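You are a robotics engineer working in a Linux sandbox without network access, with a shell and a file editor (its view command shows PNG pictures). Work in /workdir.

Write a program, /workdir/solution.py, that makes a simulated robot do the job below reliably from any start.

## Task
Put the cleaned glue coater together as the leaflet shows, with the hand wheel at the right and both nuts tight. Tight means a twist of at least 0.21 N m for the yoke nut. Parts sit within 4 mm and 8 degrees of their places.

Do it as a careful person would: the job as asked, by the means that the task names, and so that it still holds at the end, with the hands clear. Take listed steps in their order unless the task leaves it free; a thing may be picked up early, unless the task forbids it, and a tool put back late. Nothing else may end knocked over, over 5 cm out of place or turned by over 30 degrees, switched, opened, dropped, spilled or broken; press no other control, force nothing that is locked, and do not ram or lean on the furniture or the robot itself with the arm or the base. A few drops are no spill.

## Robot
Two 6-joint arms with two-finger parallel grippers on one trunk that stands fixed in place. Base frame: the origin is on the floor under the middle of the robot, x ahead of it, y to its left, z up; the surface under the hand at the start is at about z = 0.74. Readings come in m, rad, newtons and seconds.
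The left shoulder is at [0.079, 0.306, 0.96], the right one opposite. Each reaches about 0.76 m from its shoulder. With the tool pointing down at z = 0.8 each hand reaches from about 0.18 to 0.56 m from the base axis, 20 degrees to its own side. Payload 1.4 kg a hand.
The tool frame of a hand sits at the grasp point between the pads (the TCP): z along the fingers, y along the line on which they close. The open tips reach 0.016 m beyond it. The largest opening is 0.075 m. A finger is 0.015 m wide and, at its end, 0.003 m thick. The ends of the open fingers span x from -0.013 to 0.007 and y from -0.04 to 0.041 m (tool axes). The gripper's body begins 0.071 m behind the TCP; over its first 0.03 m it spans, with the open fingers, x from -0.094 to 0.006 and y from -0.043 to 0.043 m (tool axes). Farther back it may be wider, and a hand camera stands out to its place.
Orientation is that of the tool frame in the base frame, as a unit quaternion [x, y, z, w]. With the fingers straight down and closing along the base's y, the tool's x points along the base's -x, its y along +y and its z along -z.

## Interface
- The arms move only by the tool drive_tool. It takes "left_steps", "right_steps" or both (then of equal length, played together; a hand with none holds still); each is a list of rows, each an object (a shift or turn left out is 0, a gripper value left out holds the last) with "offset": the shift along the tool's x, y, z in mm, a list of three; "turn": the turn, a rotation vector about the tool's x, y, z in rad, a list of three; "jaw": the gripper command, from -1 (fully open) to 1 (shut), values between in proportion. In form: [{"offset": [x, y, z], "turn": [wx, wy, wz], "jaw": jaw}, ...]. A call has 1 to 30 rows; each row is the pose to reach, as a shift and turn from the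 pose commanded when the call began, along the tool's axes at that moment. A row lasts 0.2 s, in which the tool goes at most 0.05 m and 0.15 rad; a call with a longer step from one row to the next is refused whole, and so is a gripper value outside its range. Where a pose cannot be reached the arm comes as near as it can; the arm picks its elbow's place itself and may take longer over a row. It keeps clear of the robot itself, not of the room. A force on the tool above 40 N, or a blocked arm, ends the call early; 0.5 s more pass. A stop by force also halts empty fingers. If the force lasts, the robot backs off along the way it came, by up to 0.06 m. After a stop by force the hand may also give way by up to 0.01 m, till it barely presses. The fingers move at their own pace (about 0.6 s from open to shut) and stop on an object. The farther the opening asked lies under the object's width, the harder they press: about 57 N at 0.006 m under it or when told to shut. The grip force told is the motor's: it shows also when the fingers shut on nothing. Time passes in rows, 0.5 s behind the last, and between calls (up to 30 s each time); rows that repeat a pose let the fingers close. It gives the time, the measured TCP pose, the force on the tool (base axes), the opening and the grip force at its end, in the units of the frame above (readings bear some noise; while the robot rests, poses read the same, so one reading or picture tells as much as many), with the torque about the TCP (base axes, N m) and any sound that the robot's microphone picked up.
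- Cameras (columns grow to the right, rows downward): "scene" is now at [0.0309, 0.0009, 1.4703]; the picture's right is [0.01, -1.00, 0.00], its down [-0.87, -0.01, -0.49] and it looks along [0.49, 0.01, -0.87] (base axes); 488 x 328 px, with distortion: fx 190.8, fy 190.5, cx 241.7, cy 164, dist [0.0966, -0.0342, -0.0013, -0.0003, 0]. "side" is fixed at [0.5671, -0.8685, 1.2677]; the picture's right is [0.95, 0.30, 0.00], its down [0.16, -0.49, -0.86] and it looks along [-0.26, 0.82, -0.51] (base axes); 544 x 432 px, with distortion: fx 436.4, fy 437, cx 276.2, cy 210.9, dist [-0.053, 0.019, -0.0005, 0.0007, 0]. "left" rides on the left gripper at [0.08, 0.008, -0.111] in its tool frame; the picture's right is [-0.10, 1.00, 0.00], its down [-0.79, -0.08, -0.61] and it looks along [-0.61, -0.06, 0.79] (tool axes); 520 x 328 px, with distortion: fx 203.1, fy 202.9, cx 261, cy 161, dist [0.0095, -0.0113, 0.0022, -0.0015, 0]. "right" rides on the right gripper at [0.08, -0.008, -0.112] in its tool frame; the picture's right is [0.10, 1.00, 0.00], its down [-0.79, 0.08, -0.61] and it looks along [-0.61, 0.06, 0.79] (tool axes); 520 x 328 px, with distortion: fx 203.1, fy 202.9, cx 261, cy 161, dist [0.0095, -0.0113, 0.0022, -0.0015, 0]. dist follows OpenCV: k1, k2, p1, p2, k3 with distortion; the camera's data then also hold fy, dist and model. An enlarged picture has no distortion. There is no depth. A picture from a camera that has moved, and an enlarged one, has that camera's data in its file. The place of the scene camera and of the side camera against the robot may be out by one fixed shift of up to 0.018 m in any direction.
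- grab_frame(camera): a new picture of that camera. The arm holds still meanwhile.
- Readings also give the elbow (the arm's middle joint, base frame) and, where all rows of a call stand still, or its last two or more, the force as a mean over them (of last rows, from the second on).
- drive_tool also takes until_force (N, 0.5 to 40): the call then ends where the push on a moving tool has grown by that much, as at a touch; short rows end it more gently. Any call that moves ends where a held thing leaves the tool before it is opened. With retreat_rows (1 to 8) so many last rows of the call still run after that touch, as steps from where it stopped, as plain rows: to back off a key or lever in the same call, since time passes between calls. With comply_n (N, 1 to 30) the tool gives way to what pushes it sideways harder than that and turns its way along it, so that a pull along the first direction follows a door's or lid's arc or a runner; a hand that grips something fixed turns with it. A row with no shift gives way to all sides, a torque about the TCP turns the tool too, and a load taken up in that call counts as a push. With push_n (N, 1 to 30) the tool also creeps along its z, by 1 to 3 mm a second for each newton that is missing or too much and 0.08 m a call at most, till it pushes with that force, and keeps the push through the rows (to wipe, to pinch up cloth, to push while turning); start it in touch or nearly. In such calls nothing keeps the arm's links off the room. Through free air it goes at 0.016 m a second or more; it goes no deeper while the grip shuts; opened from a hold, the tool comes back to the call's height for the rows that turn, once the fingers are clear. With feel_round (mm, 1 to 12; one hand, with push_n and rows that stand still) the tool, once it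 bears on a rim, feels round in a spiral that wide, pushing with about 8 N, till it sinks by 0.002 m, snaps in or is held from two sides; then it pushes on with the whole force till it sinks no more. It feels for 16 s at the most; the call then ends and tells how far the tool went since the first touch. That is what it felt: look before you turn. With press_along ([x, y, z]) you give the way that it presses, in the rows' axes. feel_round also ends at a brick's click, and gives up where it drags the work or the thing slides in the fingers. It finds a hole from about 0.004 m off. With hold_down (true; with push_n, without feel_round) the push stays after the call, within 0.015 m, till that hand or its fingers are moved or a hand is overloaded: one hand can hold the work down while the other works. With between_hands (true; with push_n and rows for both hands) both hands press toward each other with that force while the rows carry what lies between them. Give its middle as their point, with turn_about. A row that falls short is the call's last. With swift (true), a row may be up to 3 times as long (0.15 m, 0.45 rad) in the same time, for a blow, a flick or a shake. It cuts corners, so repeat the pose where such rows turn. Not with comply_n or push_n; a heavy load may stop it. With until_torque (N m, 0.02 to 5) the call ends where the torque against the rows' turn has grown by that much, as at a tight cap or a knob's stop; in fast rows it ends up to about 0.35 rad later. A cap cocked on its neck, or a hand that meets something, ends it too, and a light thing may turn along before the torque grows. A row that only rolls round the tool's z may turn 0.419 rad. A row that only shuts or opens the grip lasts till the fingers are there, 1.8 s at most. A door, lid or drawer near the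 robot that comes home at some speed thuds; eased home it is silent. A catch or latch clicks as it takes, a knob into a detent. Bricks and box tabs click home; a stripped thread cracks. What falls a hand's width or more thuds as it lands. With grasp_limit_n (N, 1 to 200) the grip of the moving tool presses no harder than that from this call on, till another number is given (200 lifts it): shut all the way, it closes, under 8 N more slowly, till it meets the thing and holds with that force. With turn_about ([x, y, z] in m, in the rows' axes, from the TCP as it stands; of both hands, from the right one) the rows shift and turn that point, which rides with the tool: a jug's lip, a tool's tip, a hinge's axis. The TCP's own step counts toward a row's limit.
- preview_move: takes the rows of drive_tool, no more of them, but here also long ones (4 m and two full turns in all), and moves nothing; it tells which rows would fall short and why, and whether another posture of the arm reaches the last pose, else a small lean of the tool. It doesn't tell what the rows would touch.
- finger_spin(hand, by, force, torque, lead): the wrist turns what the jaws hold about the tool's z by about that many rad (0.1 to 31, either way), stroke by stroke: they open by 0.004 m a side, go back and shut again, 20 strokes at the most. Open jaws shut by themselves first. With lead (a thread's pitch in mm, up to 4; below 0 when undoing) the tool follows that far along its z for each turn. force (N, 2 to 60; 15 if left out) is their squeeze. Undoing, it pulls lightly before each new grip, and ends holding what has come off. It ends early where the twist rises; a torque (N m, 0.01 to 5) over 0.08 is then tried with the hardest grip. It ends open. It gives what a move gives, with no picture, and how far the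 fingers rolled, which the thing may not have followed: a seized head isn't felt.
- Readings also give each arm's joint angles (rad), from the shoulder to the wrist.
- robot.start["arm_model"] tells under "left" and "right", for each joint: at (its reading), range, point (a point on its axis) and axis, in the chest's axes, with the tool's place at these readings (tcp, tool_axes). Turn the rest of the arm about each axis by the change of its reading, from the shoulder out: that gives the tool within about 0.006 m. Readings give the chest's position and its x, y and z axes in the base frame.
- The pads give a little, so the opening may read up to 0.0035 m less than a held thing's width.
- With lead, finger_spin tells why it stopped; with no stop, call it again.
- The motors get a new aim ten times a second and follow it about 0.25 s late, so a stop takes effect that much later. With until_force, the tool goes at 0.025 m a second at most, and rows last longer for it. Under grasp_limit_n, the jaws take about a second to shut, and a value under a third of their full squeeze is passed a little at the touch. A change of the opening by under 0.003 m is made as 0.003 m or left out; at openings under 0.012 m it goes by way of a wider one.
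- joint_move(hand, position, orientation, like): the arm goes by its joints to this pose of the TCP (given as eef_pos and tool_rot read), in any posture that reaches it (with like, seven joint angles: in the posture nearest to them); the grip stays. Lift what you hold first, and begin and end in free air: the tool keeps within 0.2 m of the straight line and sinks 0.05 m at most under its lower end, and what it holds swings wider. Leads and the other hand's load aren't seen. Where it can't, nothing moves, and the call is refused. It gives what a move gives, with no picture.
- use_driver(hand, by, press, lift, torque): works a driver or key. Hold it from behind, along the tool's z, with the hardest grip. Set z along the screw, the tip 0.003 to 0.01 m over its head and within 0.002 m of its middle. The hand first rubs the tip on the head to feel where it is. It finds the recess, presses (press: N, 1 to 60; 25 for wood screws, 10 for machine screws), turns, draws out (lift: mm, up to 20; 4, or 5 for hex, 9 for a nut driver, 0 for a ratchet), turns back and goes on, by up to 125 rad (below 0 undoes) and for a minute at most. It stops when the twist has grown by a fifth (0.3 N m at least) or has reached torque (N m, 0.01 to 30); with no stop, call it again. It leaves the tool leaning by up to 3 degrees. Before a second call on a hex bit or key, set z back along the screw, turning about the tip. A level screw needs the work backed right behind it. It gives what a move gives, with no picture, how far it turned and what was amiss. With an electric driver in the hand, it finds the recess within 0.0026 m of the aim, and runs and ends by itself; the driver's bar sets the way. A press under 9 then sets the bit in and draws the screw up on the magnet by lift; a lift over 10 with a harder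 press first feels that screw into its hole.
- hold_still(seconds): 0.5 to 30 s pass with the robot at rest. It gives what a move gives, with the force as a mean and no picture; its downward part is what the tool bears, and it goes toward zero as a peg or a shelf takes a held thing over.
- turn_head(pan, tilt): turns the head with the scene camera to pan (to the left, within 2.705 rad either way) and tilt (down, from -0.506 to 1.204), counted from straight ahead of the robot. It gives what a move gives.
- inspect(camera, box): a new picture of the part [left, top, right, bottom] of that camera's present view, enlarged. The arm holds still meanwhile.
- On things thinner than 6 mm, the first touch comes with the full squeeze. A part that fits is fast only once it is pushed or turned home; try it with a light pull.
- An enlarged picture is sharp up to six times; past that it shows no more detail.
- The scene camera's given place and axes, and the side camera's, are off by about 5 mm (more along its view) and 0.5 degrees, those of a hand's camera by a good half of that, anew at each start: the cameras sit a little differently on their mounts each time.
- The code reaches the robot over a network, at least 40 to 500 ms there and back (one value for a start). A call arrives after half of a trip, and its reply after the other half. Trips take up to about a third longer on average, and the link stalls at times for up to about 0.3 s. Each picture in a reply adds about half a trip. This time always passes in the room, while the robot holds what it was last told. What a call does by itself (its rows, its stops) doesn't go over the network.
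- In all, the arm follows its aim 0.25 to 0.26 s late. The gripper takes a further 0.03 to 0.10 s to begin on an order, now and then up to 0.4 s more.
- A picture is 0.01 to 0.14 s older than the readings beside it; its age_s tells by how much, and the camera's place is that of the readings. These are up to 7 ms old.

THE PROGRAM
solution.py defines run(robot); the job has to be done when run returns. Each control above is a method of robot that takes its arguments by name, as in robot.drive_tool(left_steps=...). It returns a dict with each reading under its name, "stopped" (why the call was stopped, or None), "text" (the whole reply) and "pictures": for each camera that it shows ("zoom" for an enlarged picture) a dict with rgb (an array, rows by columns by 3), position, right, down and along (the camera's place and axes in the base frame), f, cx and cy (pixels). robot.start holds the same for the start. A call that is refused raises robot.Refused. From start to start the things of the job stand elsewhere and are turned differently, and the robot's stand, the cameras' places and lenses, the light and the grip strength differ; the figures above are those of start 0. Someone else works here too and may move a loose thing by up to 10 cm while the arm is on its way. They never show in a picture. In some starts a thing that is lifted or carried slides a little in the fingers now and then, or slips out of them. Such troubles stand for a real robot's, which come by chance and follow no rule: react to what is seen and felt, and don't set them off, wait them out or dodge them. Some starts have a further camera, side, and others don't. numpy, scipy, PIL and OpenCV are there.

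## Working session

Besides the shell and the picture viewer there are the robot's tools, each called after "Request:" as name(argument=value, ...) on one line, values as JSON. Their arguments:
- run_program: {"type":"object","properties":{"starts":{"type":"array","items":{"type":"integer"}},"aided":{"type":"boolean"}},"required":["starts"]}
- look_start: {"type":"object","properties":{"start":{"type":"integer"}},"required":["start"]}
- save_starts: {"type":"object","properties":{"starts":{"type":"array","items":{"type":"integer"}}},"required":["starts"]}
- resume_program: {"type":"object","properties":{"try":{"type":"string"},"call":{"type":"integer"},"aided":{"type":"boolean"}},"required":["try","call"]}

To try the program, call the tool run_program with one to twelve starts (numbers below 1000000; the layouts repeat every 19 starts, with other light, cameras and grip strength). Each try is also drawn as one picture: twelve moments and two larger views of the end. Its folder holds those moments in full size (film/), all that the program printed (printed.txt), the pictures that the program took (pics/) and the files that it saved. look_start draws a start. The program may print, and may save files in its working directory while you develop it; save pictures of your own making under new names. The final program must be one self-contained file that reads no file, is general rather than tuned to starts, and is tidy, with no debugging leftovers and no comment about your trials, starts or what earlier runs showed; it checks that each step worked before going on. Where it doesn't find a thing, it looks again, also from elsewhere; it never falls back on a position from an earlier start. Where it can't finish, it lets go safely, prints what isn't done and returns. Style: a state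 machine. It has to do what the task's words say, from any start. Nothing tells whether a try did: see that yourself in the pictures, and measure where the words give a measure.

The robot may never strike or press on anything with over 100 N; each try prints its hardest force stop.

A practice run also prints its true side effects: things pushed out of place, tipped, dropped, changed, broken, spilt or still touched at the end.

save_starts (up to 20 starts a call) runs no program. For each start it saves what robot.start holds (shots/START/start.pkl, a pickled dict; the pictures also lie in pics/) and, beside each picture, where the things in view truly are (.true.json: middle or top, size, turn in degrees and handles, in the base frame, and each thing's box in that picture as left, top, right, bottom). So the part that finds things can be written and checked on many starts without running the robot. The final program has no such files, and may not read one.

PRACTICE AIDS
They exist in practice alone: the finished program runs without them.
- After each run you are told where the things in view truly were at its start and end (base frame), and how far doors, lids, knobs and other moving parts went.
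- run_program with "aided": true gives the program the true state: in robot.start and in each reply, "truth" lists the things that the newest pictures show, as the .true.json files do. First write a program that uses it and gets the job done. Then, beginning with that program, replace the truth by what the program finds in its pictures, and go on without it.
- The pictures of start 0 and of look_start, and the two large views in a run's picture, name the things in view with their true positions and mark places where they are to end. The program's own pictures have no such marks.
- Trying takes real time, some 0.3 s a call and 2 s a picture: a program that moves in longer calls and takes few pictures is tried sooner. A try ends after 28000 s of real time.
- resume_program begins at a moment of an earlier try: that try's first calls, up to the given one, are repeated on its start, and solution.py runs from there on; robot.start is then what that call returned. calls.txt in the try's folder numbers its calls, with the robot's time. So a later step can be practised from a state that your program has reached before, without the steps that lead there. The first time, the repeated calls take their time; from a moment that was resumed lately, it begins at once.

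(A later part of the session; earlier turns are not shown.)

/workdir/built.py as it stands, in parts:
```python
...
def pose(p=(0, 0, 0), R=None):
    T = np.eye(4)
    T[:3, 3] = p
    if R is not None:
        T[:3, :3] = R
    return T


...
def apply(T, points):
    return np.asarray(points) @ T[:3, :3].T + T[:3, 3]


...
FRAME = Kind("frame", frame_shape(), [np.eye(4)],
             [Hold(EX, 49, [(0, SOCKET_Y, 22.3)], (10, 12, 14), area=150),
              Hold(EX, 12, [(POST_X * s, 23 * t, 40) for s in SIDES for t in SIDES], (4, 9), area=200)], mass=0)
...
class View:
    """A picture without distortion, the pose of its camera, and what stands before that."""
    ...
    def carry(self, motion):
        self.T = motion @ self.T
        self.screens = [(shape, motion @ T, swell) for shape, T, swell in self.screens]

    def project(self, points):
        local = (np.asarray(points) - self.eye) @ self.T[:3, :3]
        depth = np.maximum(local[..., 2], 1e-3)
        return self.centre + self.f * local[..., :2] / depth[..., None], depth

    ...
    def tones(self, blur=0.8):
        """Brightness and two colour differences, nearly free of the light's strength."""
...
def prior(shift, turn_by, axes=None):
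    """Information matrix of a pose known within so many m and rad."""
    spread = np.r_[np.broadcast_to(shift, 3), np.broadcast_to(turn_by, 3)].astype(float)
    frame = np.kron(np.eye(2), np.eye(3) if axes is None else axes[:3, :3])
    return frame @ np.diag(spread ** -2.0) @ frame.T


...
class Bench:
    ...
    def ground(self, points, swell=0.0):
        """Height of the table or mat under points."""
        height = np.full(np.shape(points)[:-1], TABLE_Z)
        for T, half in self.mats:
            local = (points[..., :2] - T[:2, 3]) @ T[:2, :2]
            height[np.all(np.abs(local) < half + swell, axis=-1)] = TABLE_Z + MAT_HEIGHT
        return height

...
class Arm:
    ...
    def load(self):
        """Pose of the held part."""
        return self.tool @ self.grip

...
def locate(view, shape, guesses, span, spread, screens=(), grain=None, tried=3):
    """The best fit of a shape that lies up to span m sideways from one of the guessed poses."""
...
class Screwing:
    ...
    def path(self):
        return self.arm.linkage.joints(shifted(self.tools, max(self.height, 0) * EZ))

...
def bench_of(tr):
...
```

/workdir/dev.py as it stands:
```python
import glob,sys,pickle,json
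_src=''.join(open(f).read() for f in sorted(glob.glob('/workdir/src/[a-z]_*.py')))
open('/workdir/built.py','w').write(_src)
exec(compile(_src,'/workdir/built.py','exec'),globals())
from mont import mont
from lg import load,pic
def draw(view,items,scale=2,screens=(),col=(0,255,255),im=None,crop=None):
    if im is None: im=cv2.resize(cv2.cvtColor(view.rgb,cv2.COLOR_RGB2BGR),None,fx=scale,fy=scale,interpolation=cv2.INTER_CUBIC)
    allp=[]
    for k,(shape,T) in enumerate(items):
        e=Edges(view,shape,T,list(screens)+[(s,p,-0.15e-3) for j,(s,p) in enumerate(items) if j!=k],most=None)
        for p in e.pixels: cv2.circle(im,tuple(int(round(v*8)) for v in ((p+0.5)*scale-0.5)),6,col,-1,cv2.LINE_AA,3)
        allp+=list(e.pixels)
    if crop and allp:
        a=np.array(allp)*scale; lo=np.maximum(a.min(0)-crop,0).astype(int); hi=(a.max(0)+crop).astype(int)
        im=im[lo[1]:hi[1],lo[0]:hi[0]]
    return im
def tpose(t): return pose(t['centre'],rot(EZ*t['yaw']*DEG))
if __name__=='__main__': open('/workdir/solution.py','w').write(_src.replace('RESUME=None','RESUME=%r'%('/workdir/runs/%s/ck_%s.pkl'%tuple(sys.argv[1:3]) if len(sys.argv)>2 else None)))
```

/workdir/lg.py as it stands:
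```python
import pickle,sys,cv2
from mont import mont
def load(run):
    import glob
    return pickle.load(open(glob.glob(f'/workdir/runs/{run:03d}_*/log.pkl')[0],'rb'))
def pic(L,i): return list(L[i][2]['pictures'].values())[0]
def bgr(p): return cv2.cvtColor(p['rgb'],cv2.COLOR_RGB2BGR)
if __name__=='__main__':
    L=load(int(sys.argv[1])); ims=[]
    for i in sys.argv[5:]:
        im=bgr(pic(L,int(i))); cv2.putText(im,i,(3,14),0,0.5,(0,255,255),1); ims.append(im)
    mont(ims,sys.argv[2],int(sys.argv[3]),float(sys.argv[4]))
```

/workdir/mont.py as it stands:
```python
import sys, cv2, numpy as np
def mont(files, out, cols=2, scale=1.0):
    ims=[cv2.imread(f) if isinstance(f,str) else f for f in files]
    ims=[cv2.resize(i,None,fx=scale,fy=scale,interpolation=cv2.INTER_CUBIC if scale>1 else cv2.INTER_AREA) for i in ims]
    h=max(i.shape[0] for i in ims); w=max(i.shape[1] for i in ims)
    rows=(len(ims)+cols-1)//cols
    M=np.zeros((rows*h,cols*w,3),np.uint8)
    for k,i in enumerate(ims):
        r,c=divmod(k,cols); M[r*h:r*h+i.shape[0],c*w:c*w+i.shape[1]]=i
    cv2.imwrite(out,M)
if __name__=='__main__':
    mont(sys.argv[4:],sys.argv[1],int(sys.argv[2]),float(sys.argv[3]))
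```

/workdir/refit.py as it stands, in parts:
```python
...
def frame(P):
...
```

View /workdir/v/a.png

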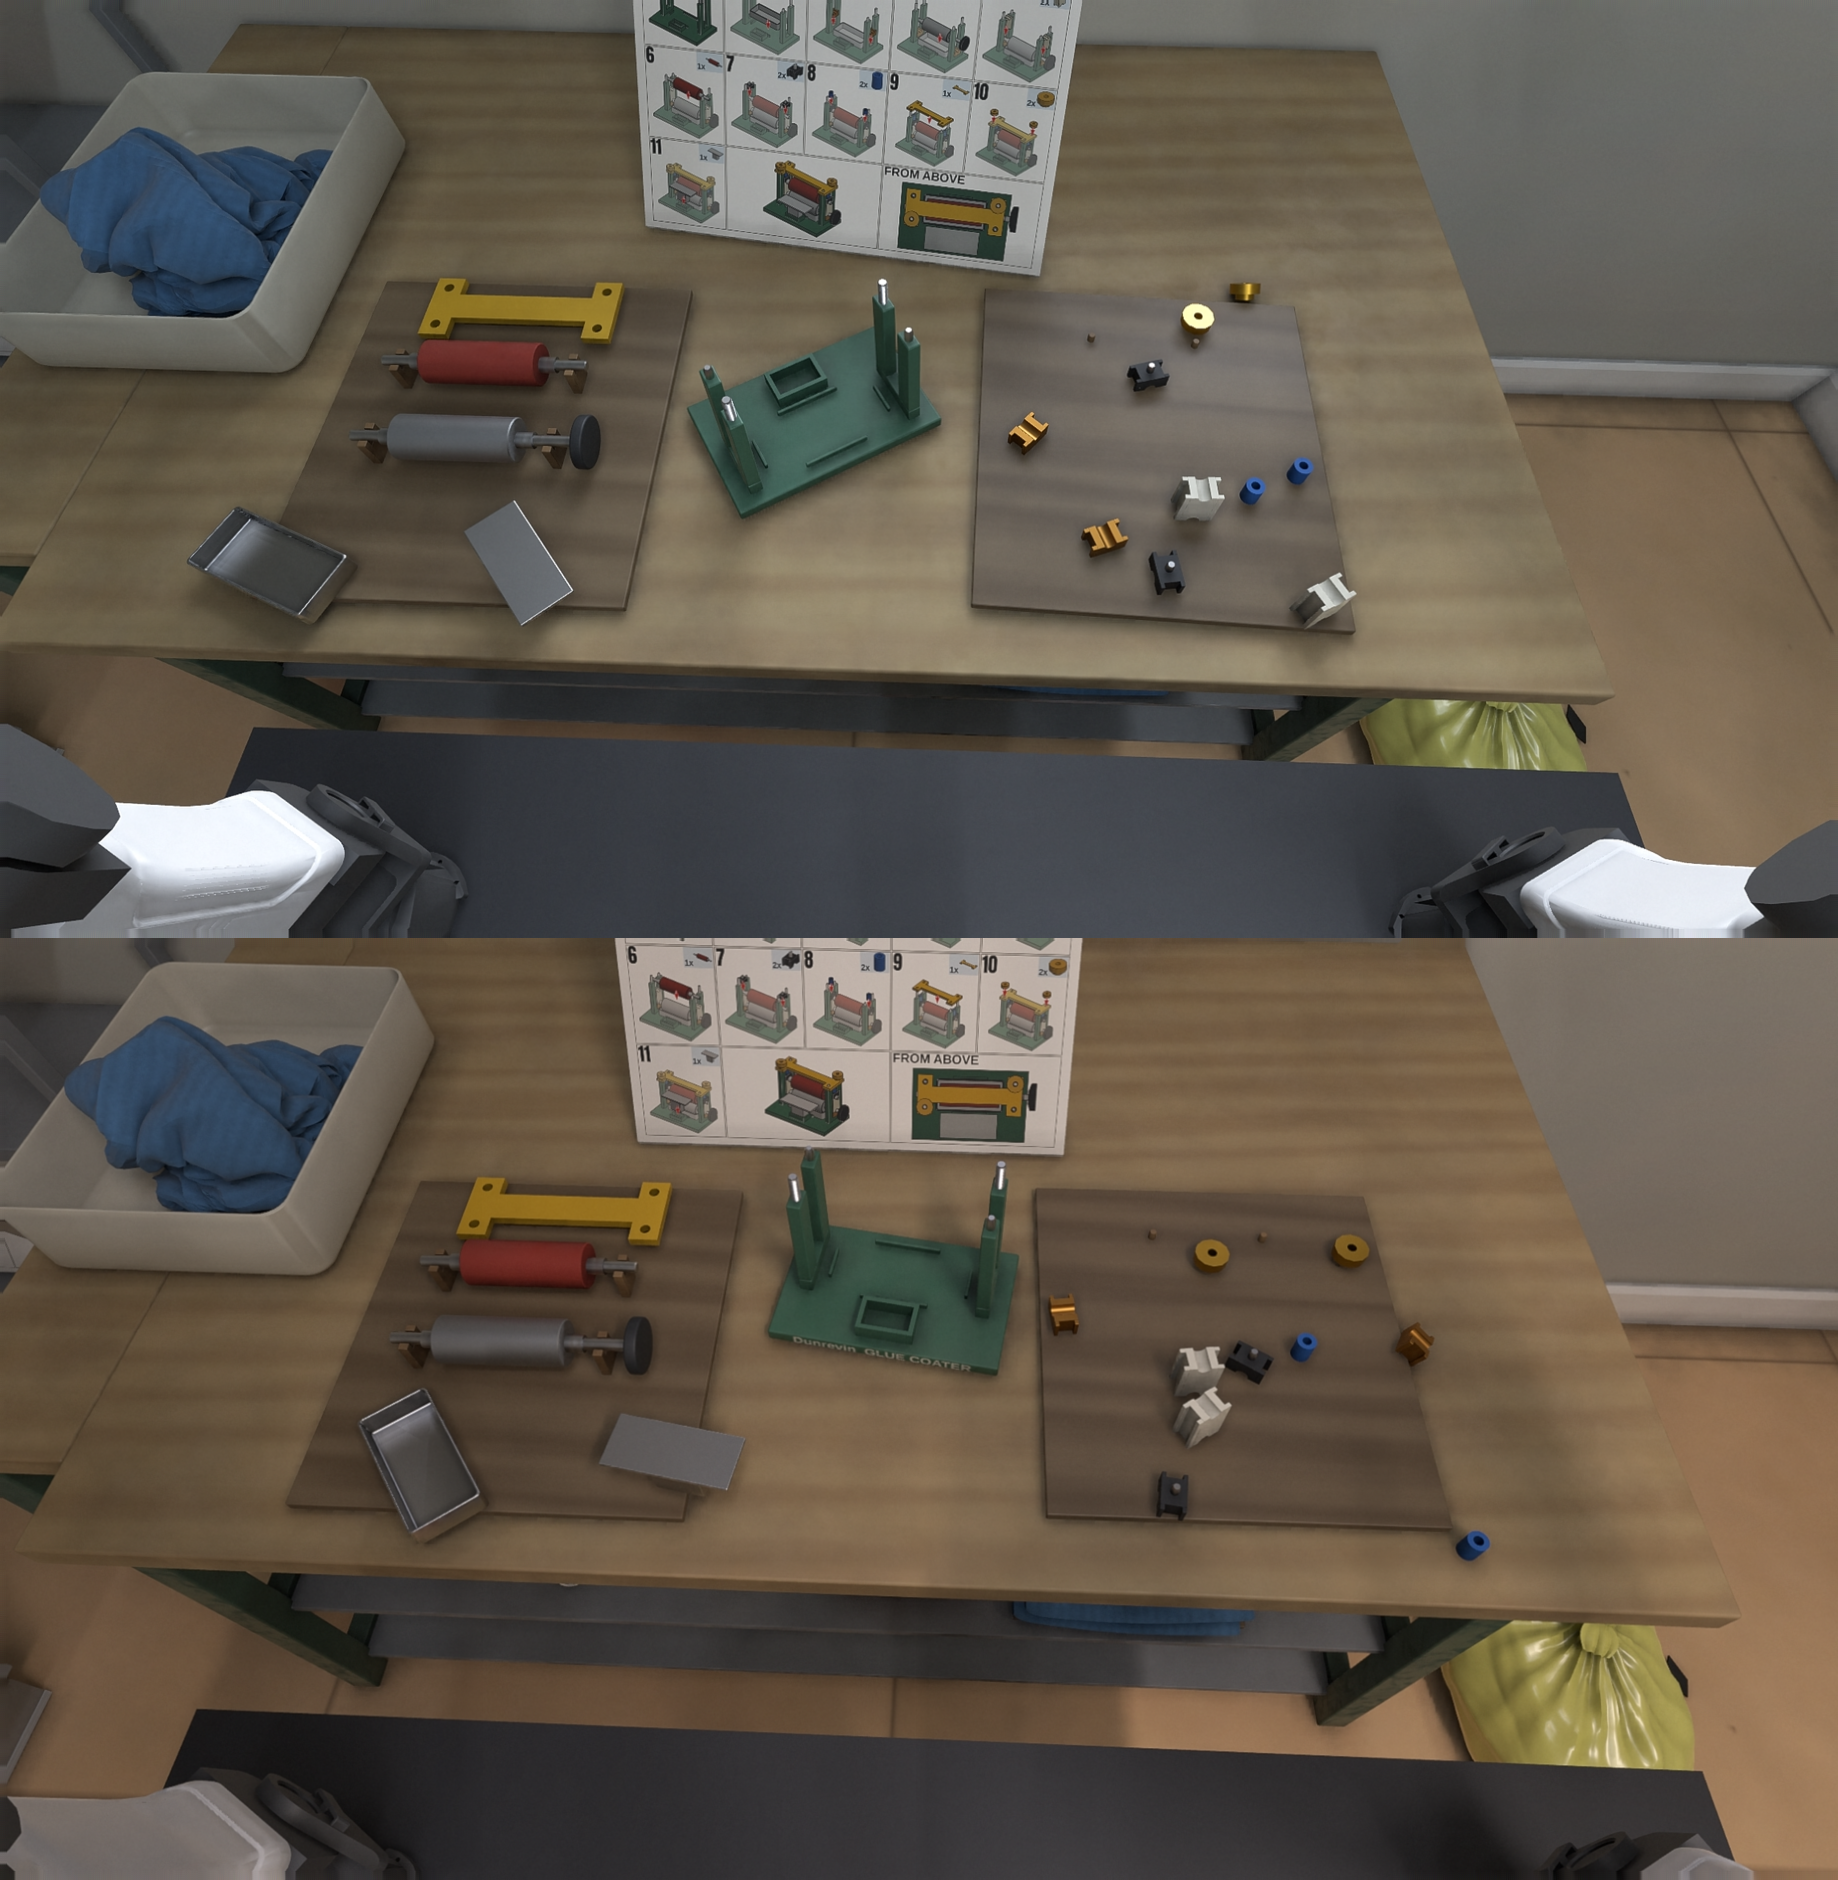

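```bash
cd /workdir; cat > pans.py <<'EOF'
from dev import *
def panos(pat='*'):
    seen={}
    for p in sorted(glob.glob(f'/workdir/runs/{pat}/pano.pkl')): seen[int(p.split('start')[1].split('/')[0])]=p
    for s,p in sorted(seen.items()):
        rgb,f,c,T,tr=pickle.load(open(p,'rb')); yield s,View(dict(rgb=rgb,f=f,cx=c[0],cy=c[1]),T),tr
EOF
cat > /tmp/t3.py <<'EOF'
import sys; sys.path.insert(0,'/workdir')
from pans import *
import collections
D=pickle.load(open('runs/019_start11/trace.pkl','rb'))
seen=set()
for n,kw,r in D['trace']:
    for t in r.get('truth',[]):
        if 'board' in t['name'] and t['name'] not in seen: seen.add(t['name']); print(t)
S=collections.defaultdict(list)
for s,v,tr in panos():
    b=bench_of(tr); t=v.tones(0.8)
    f=locate(v,FRAME.shape,[b.frame.T],0.04,prior(.02,.03)); 
    shift=b.frame.T[:3,3]-f.T[:3,3]; v.carry(pose(shift))
    x,y=np.meshgrid(np.arange(.36,.62,.004),np.arange(-.55,.6,.004)); P=np.c_[x.ravel(),y.ravel(),0*x.ravel()+.745]
    px=v.project(P)[0].round().astype(int); c=t[px[:,1],px[:,0]]; g=b.ground(P)>.745
    table=np.median(c[b.ground(P,.03)<.745],0); mat=np.median(c[b.ground(P,-.03)>.745],0); print(s,'%.2f'%f.share,(shift*1000).round(),'table',table,'mat-table',mat-table,'all',np.median(c,0)-mat)
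    for th in b.things:
        f=locate(v,th.kind.shape,[th.T],0.012,prior(.003,.05))
        if f.share<.45: continue
        m=np.zeros(v.size[::-1],np.uint8)
        for p in th.kind.shape.pieces: cv2.fillConvexPoly(m,cv2.convexHull(v.project(apply(f.T,p))[0].round().astype(np.int32)),1)
        m=cv2.erode(m,np.ones((3,3),np.uint8)); S[th.kind.name].append(np.percentile(t[m>0]-mat,[15,50,85],axis=0))
for k,a in S.items():
    a=np.array(a); print(k,len(a),'lo',a[:,0].mean(0).round(2),'hi',a[:,2].mean(0).round(2),'med range',a[:,1].min(0).round(2),a[:,1].max(0).round(2))
EOF
OMP_NUM_THREADS=1 python3 /tmp/t3.py
```

```text
{'name': 'bearing board', 'centre': [0.455, -0.185, 0.748], 'size': [0.31, 0.335, 0.017], 'yaw': -90.0, 'tilt': 0, 'foot_top_z': [0.74, 0.757]}
{'name': 'roller board', 'centre': [0.459, 0.383, 0.76], 'size': [0.31, 0.335, 0.04], 'yaw': -90.0, 'tilt': 0, 'foot_top_z': [0.74, 0.78]}
0 0.76 [ -3.   4. -16.] table [4.97  0.227 0.324] mat-table [-0.085  0.009 -0.058] all [ 0.043 -0.002  0.023]
1 0.78 [-5.  1. -9.] table [5.221 0.104 0.159] mat-table [-0.153 -0.044 -0.137] all [0.092 0.041 0.112]
4 0.76 [ -4.  -1. -13.] table [4.825 0.125 0.249] mat-table [-0.15  -0.026 -0.12 ] all [0.078 0.024 0.097]
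9 0.78 [ -2.  -3. -10.] table [4.778 0.191 0.261] mat-table [-0.093  0.011 -0.056] all [ 0.044 -0.002  0.026]
11 0.72 [  2.  12. -17.] table [5.03  0.111 0.234] mat-table [-0.184 -0.032 -0.123] all [0.134 0.032 0.094]
18 0.65 [  8.   7. -11.] table [4.738 0.255 0.369] mat-table [-0.242 -0.005 -0.078] all [0.065 0.002 0.025]
frame 6 lo [-0.51 -0.6  -0.23] hi [ 0.07 -0.45 -0.15] med range [-0.15 -0.65 -0.28] [-0.04 -0.41 -0.16]
trough 6 lo [-0.43 -0.16 -0.21] hi [-0.07 -0.01  0.01] med range [-0.48 -0.18 -0.22] [-0.01 -0.06 -0.05]
steel roller 6 lo [-0.56 -0.17 -0.22] hi [ 0.06 -0.06 -0.07] med range [-0.37 -0.17 -0.23] [-0.01 -0.08 -0.08]
rubber roller 6 lo [-0.67  0.16  0.09] hi [-0.21  0.95  0.36] med range [-0.54  0.85  0.26] [-0.17  0.97  0.42]
yoke 6 lo [-0.33  0.14  0.83] hi [0.1  0.18 1.02] med range [-0.06  0.13  0.85] [0.16 0.19 0.98]
middle bearing 11 lo [-0.21 -0.14 -0.13] hi [ 0.68 -0.04 -0.01] med range [-0.18 -0.14 -0.15] [0.47 0.02 0.05]
upper bearing 10 lo [-0.99 -0.18 -0.25] hi [-0.17 -0.08 -0.1 ] med range [-0.52 -0.2  -0.28] [-0.19 -0.12 -0.17]
sleeve 12 lo [-0.76 -0.82 -0.97] hi [ 0.13 -0.59 -0.77] med range [-0.64 -0.86 -1.02] [-0.18 -0.65 -0.75]
lower bearing 10 lo [-0.85  0.17  0.43] hi [0.31 0.44 0.77] med range [-0.32  0.13  0.33] [0.1  0.36 0.73]
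nut 11 lo [-0.57  0.01  0.39] hi [0.41 0.3  0.87] med range [-0.22 -0.12 -0.05] [0.86 0.21 0.86]
feed table 5 lo [ 0.06 -0.16 -0.2 ] hi [ 0.19 -0.13 -0.17] med range [ 0.01 -0.19 -0.26] [ 0.24 -0.11 -0.14]
```

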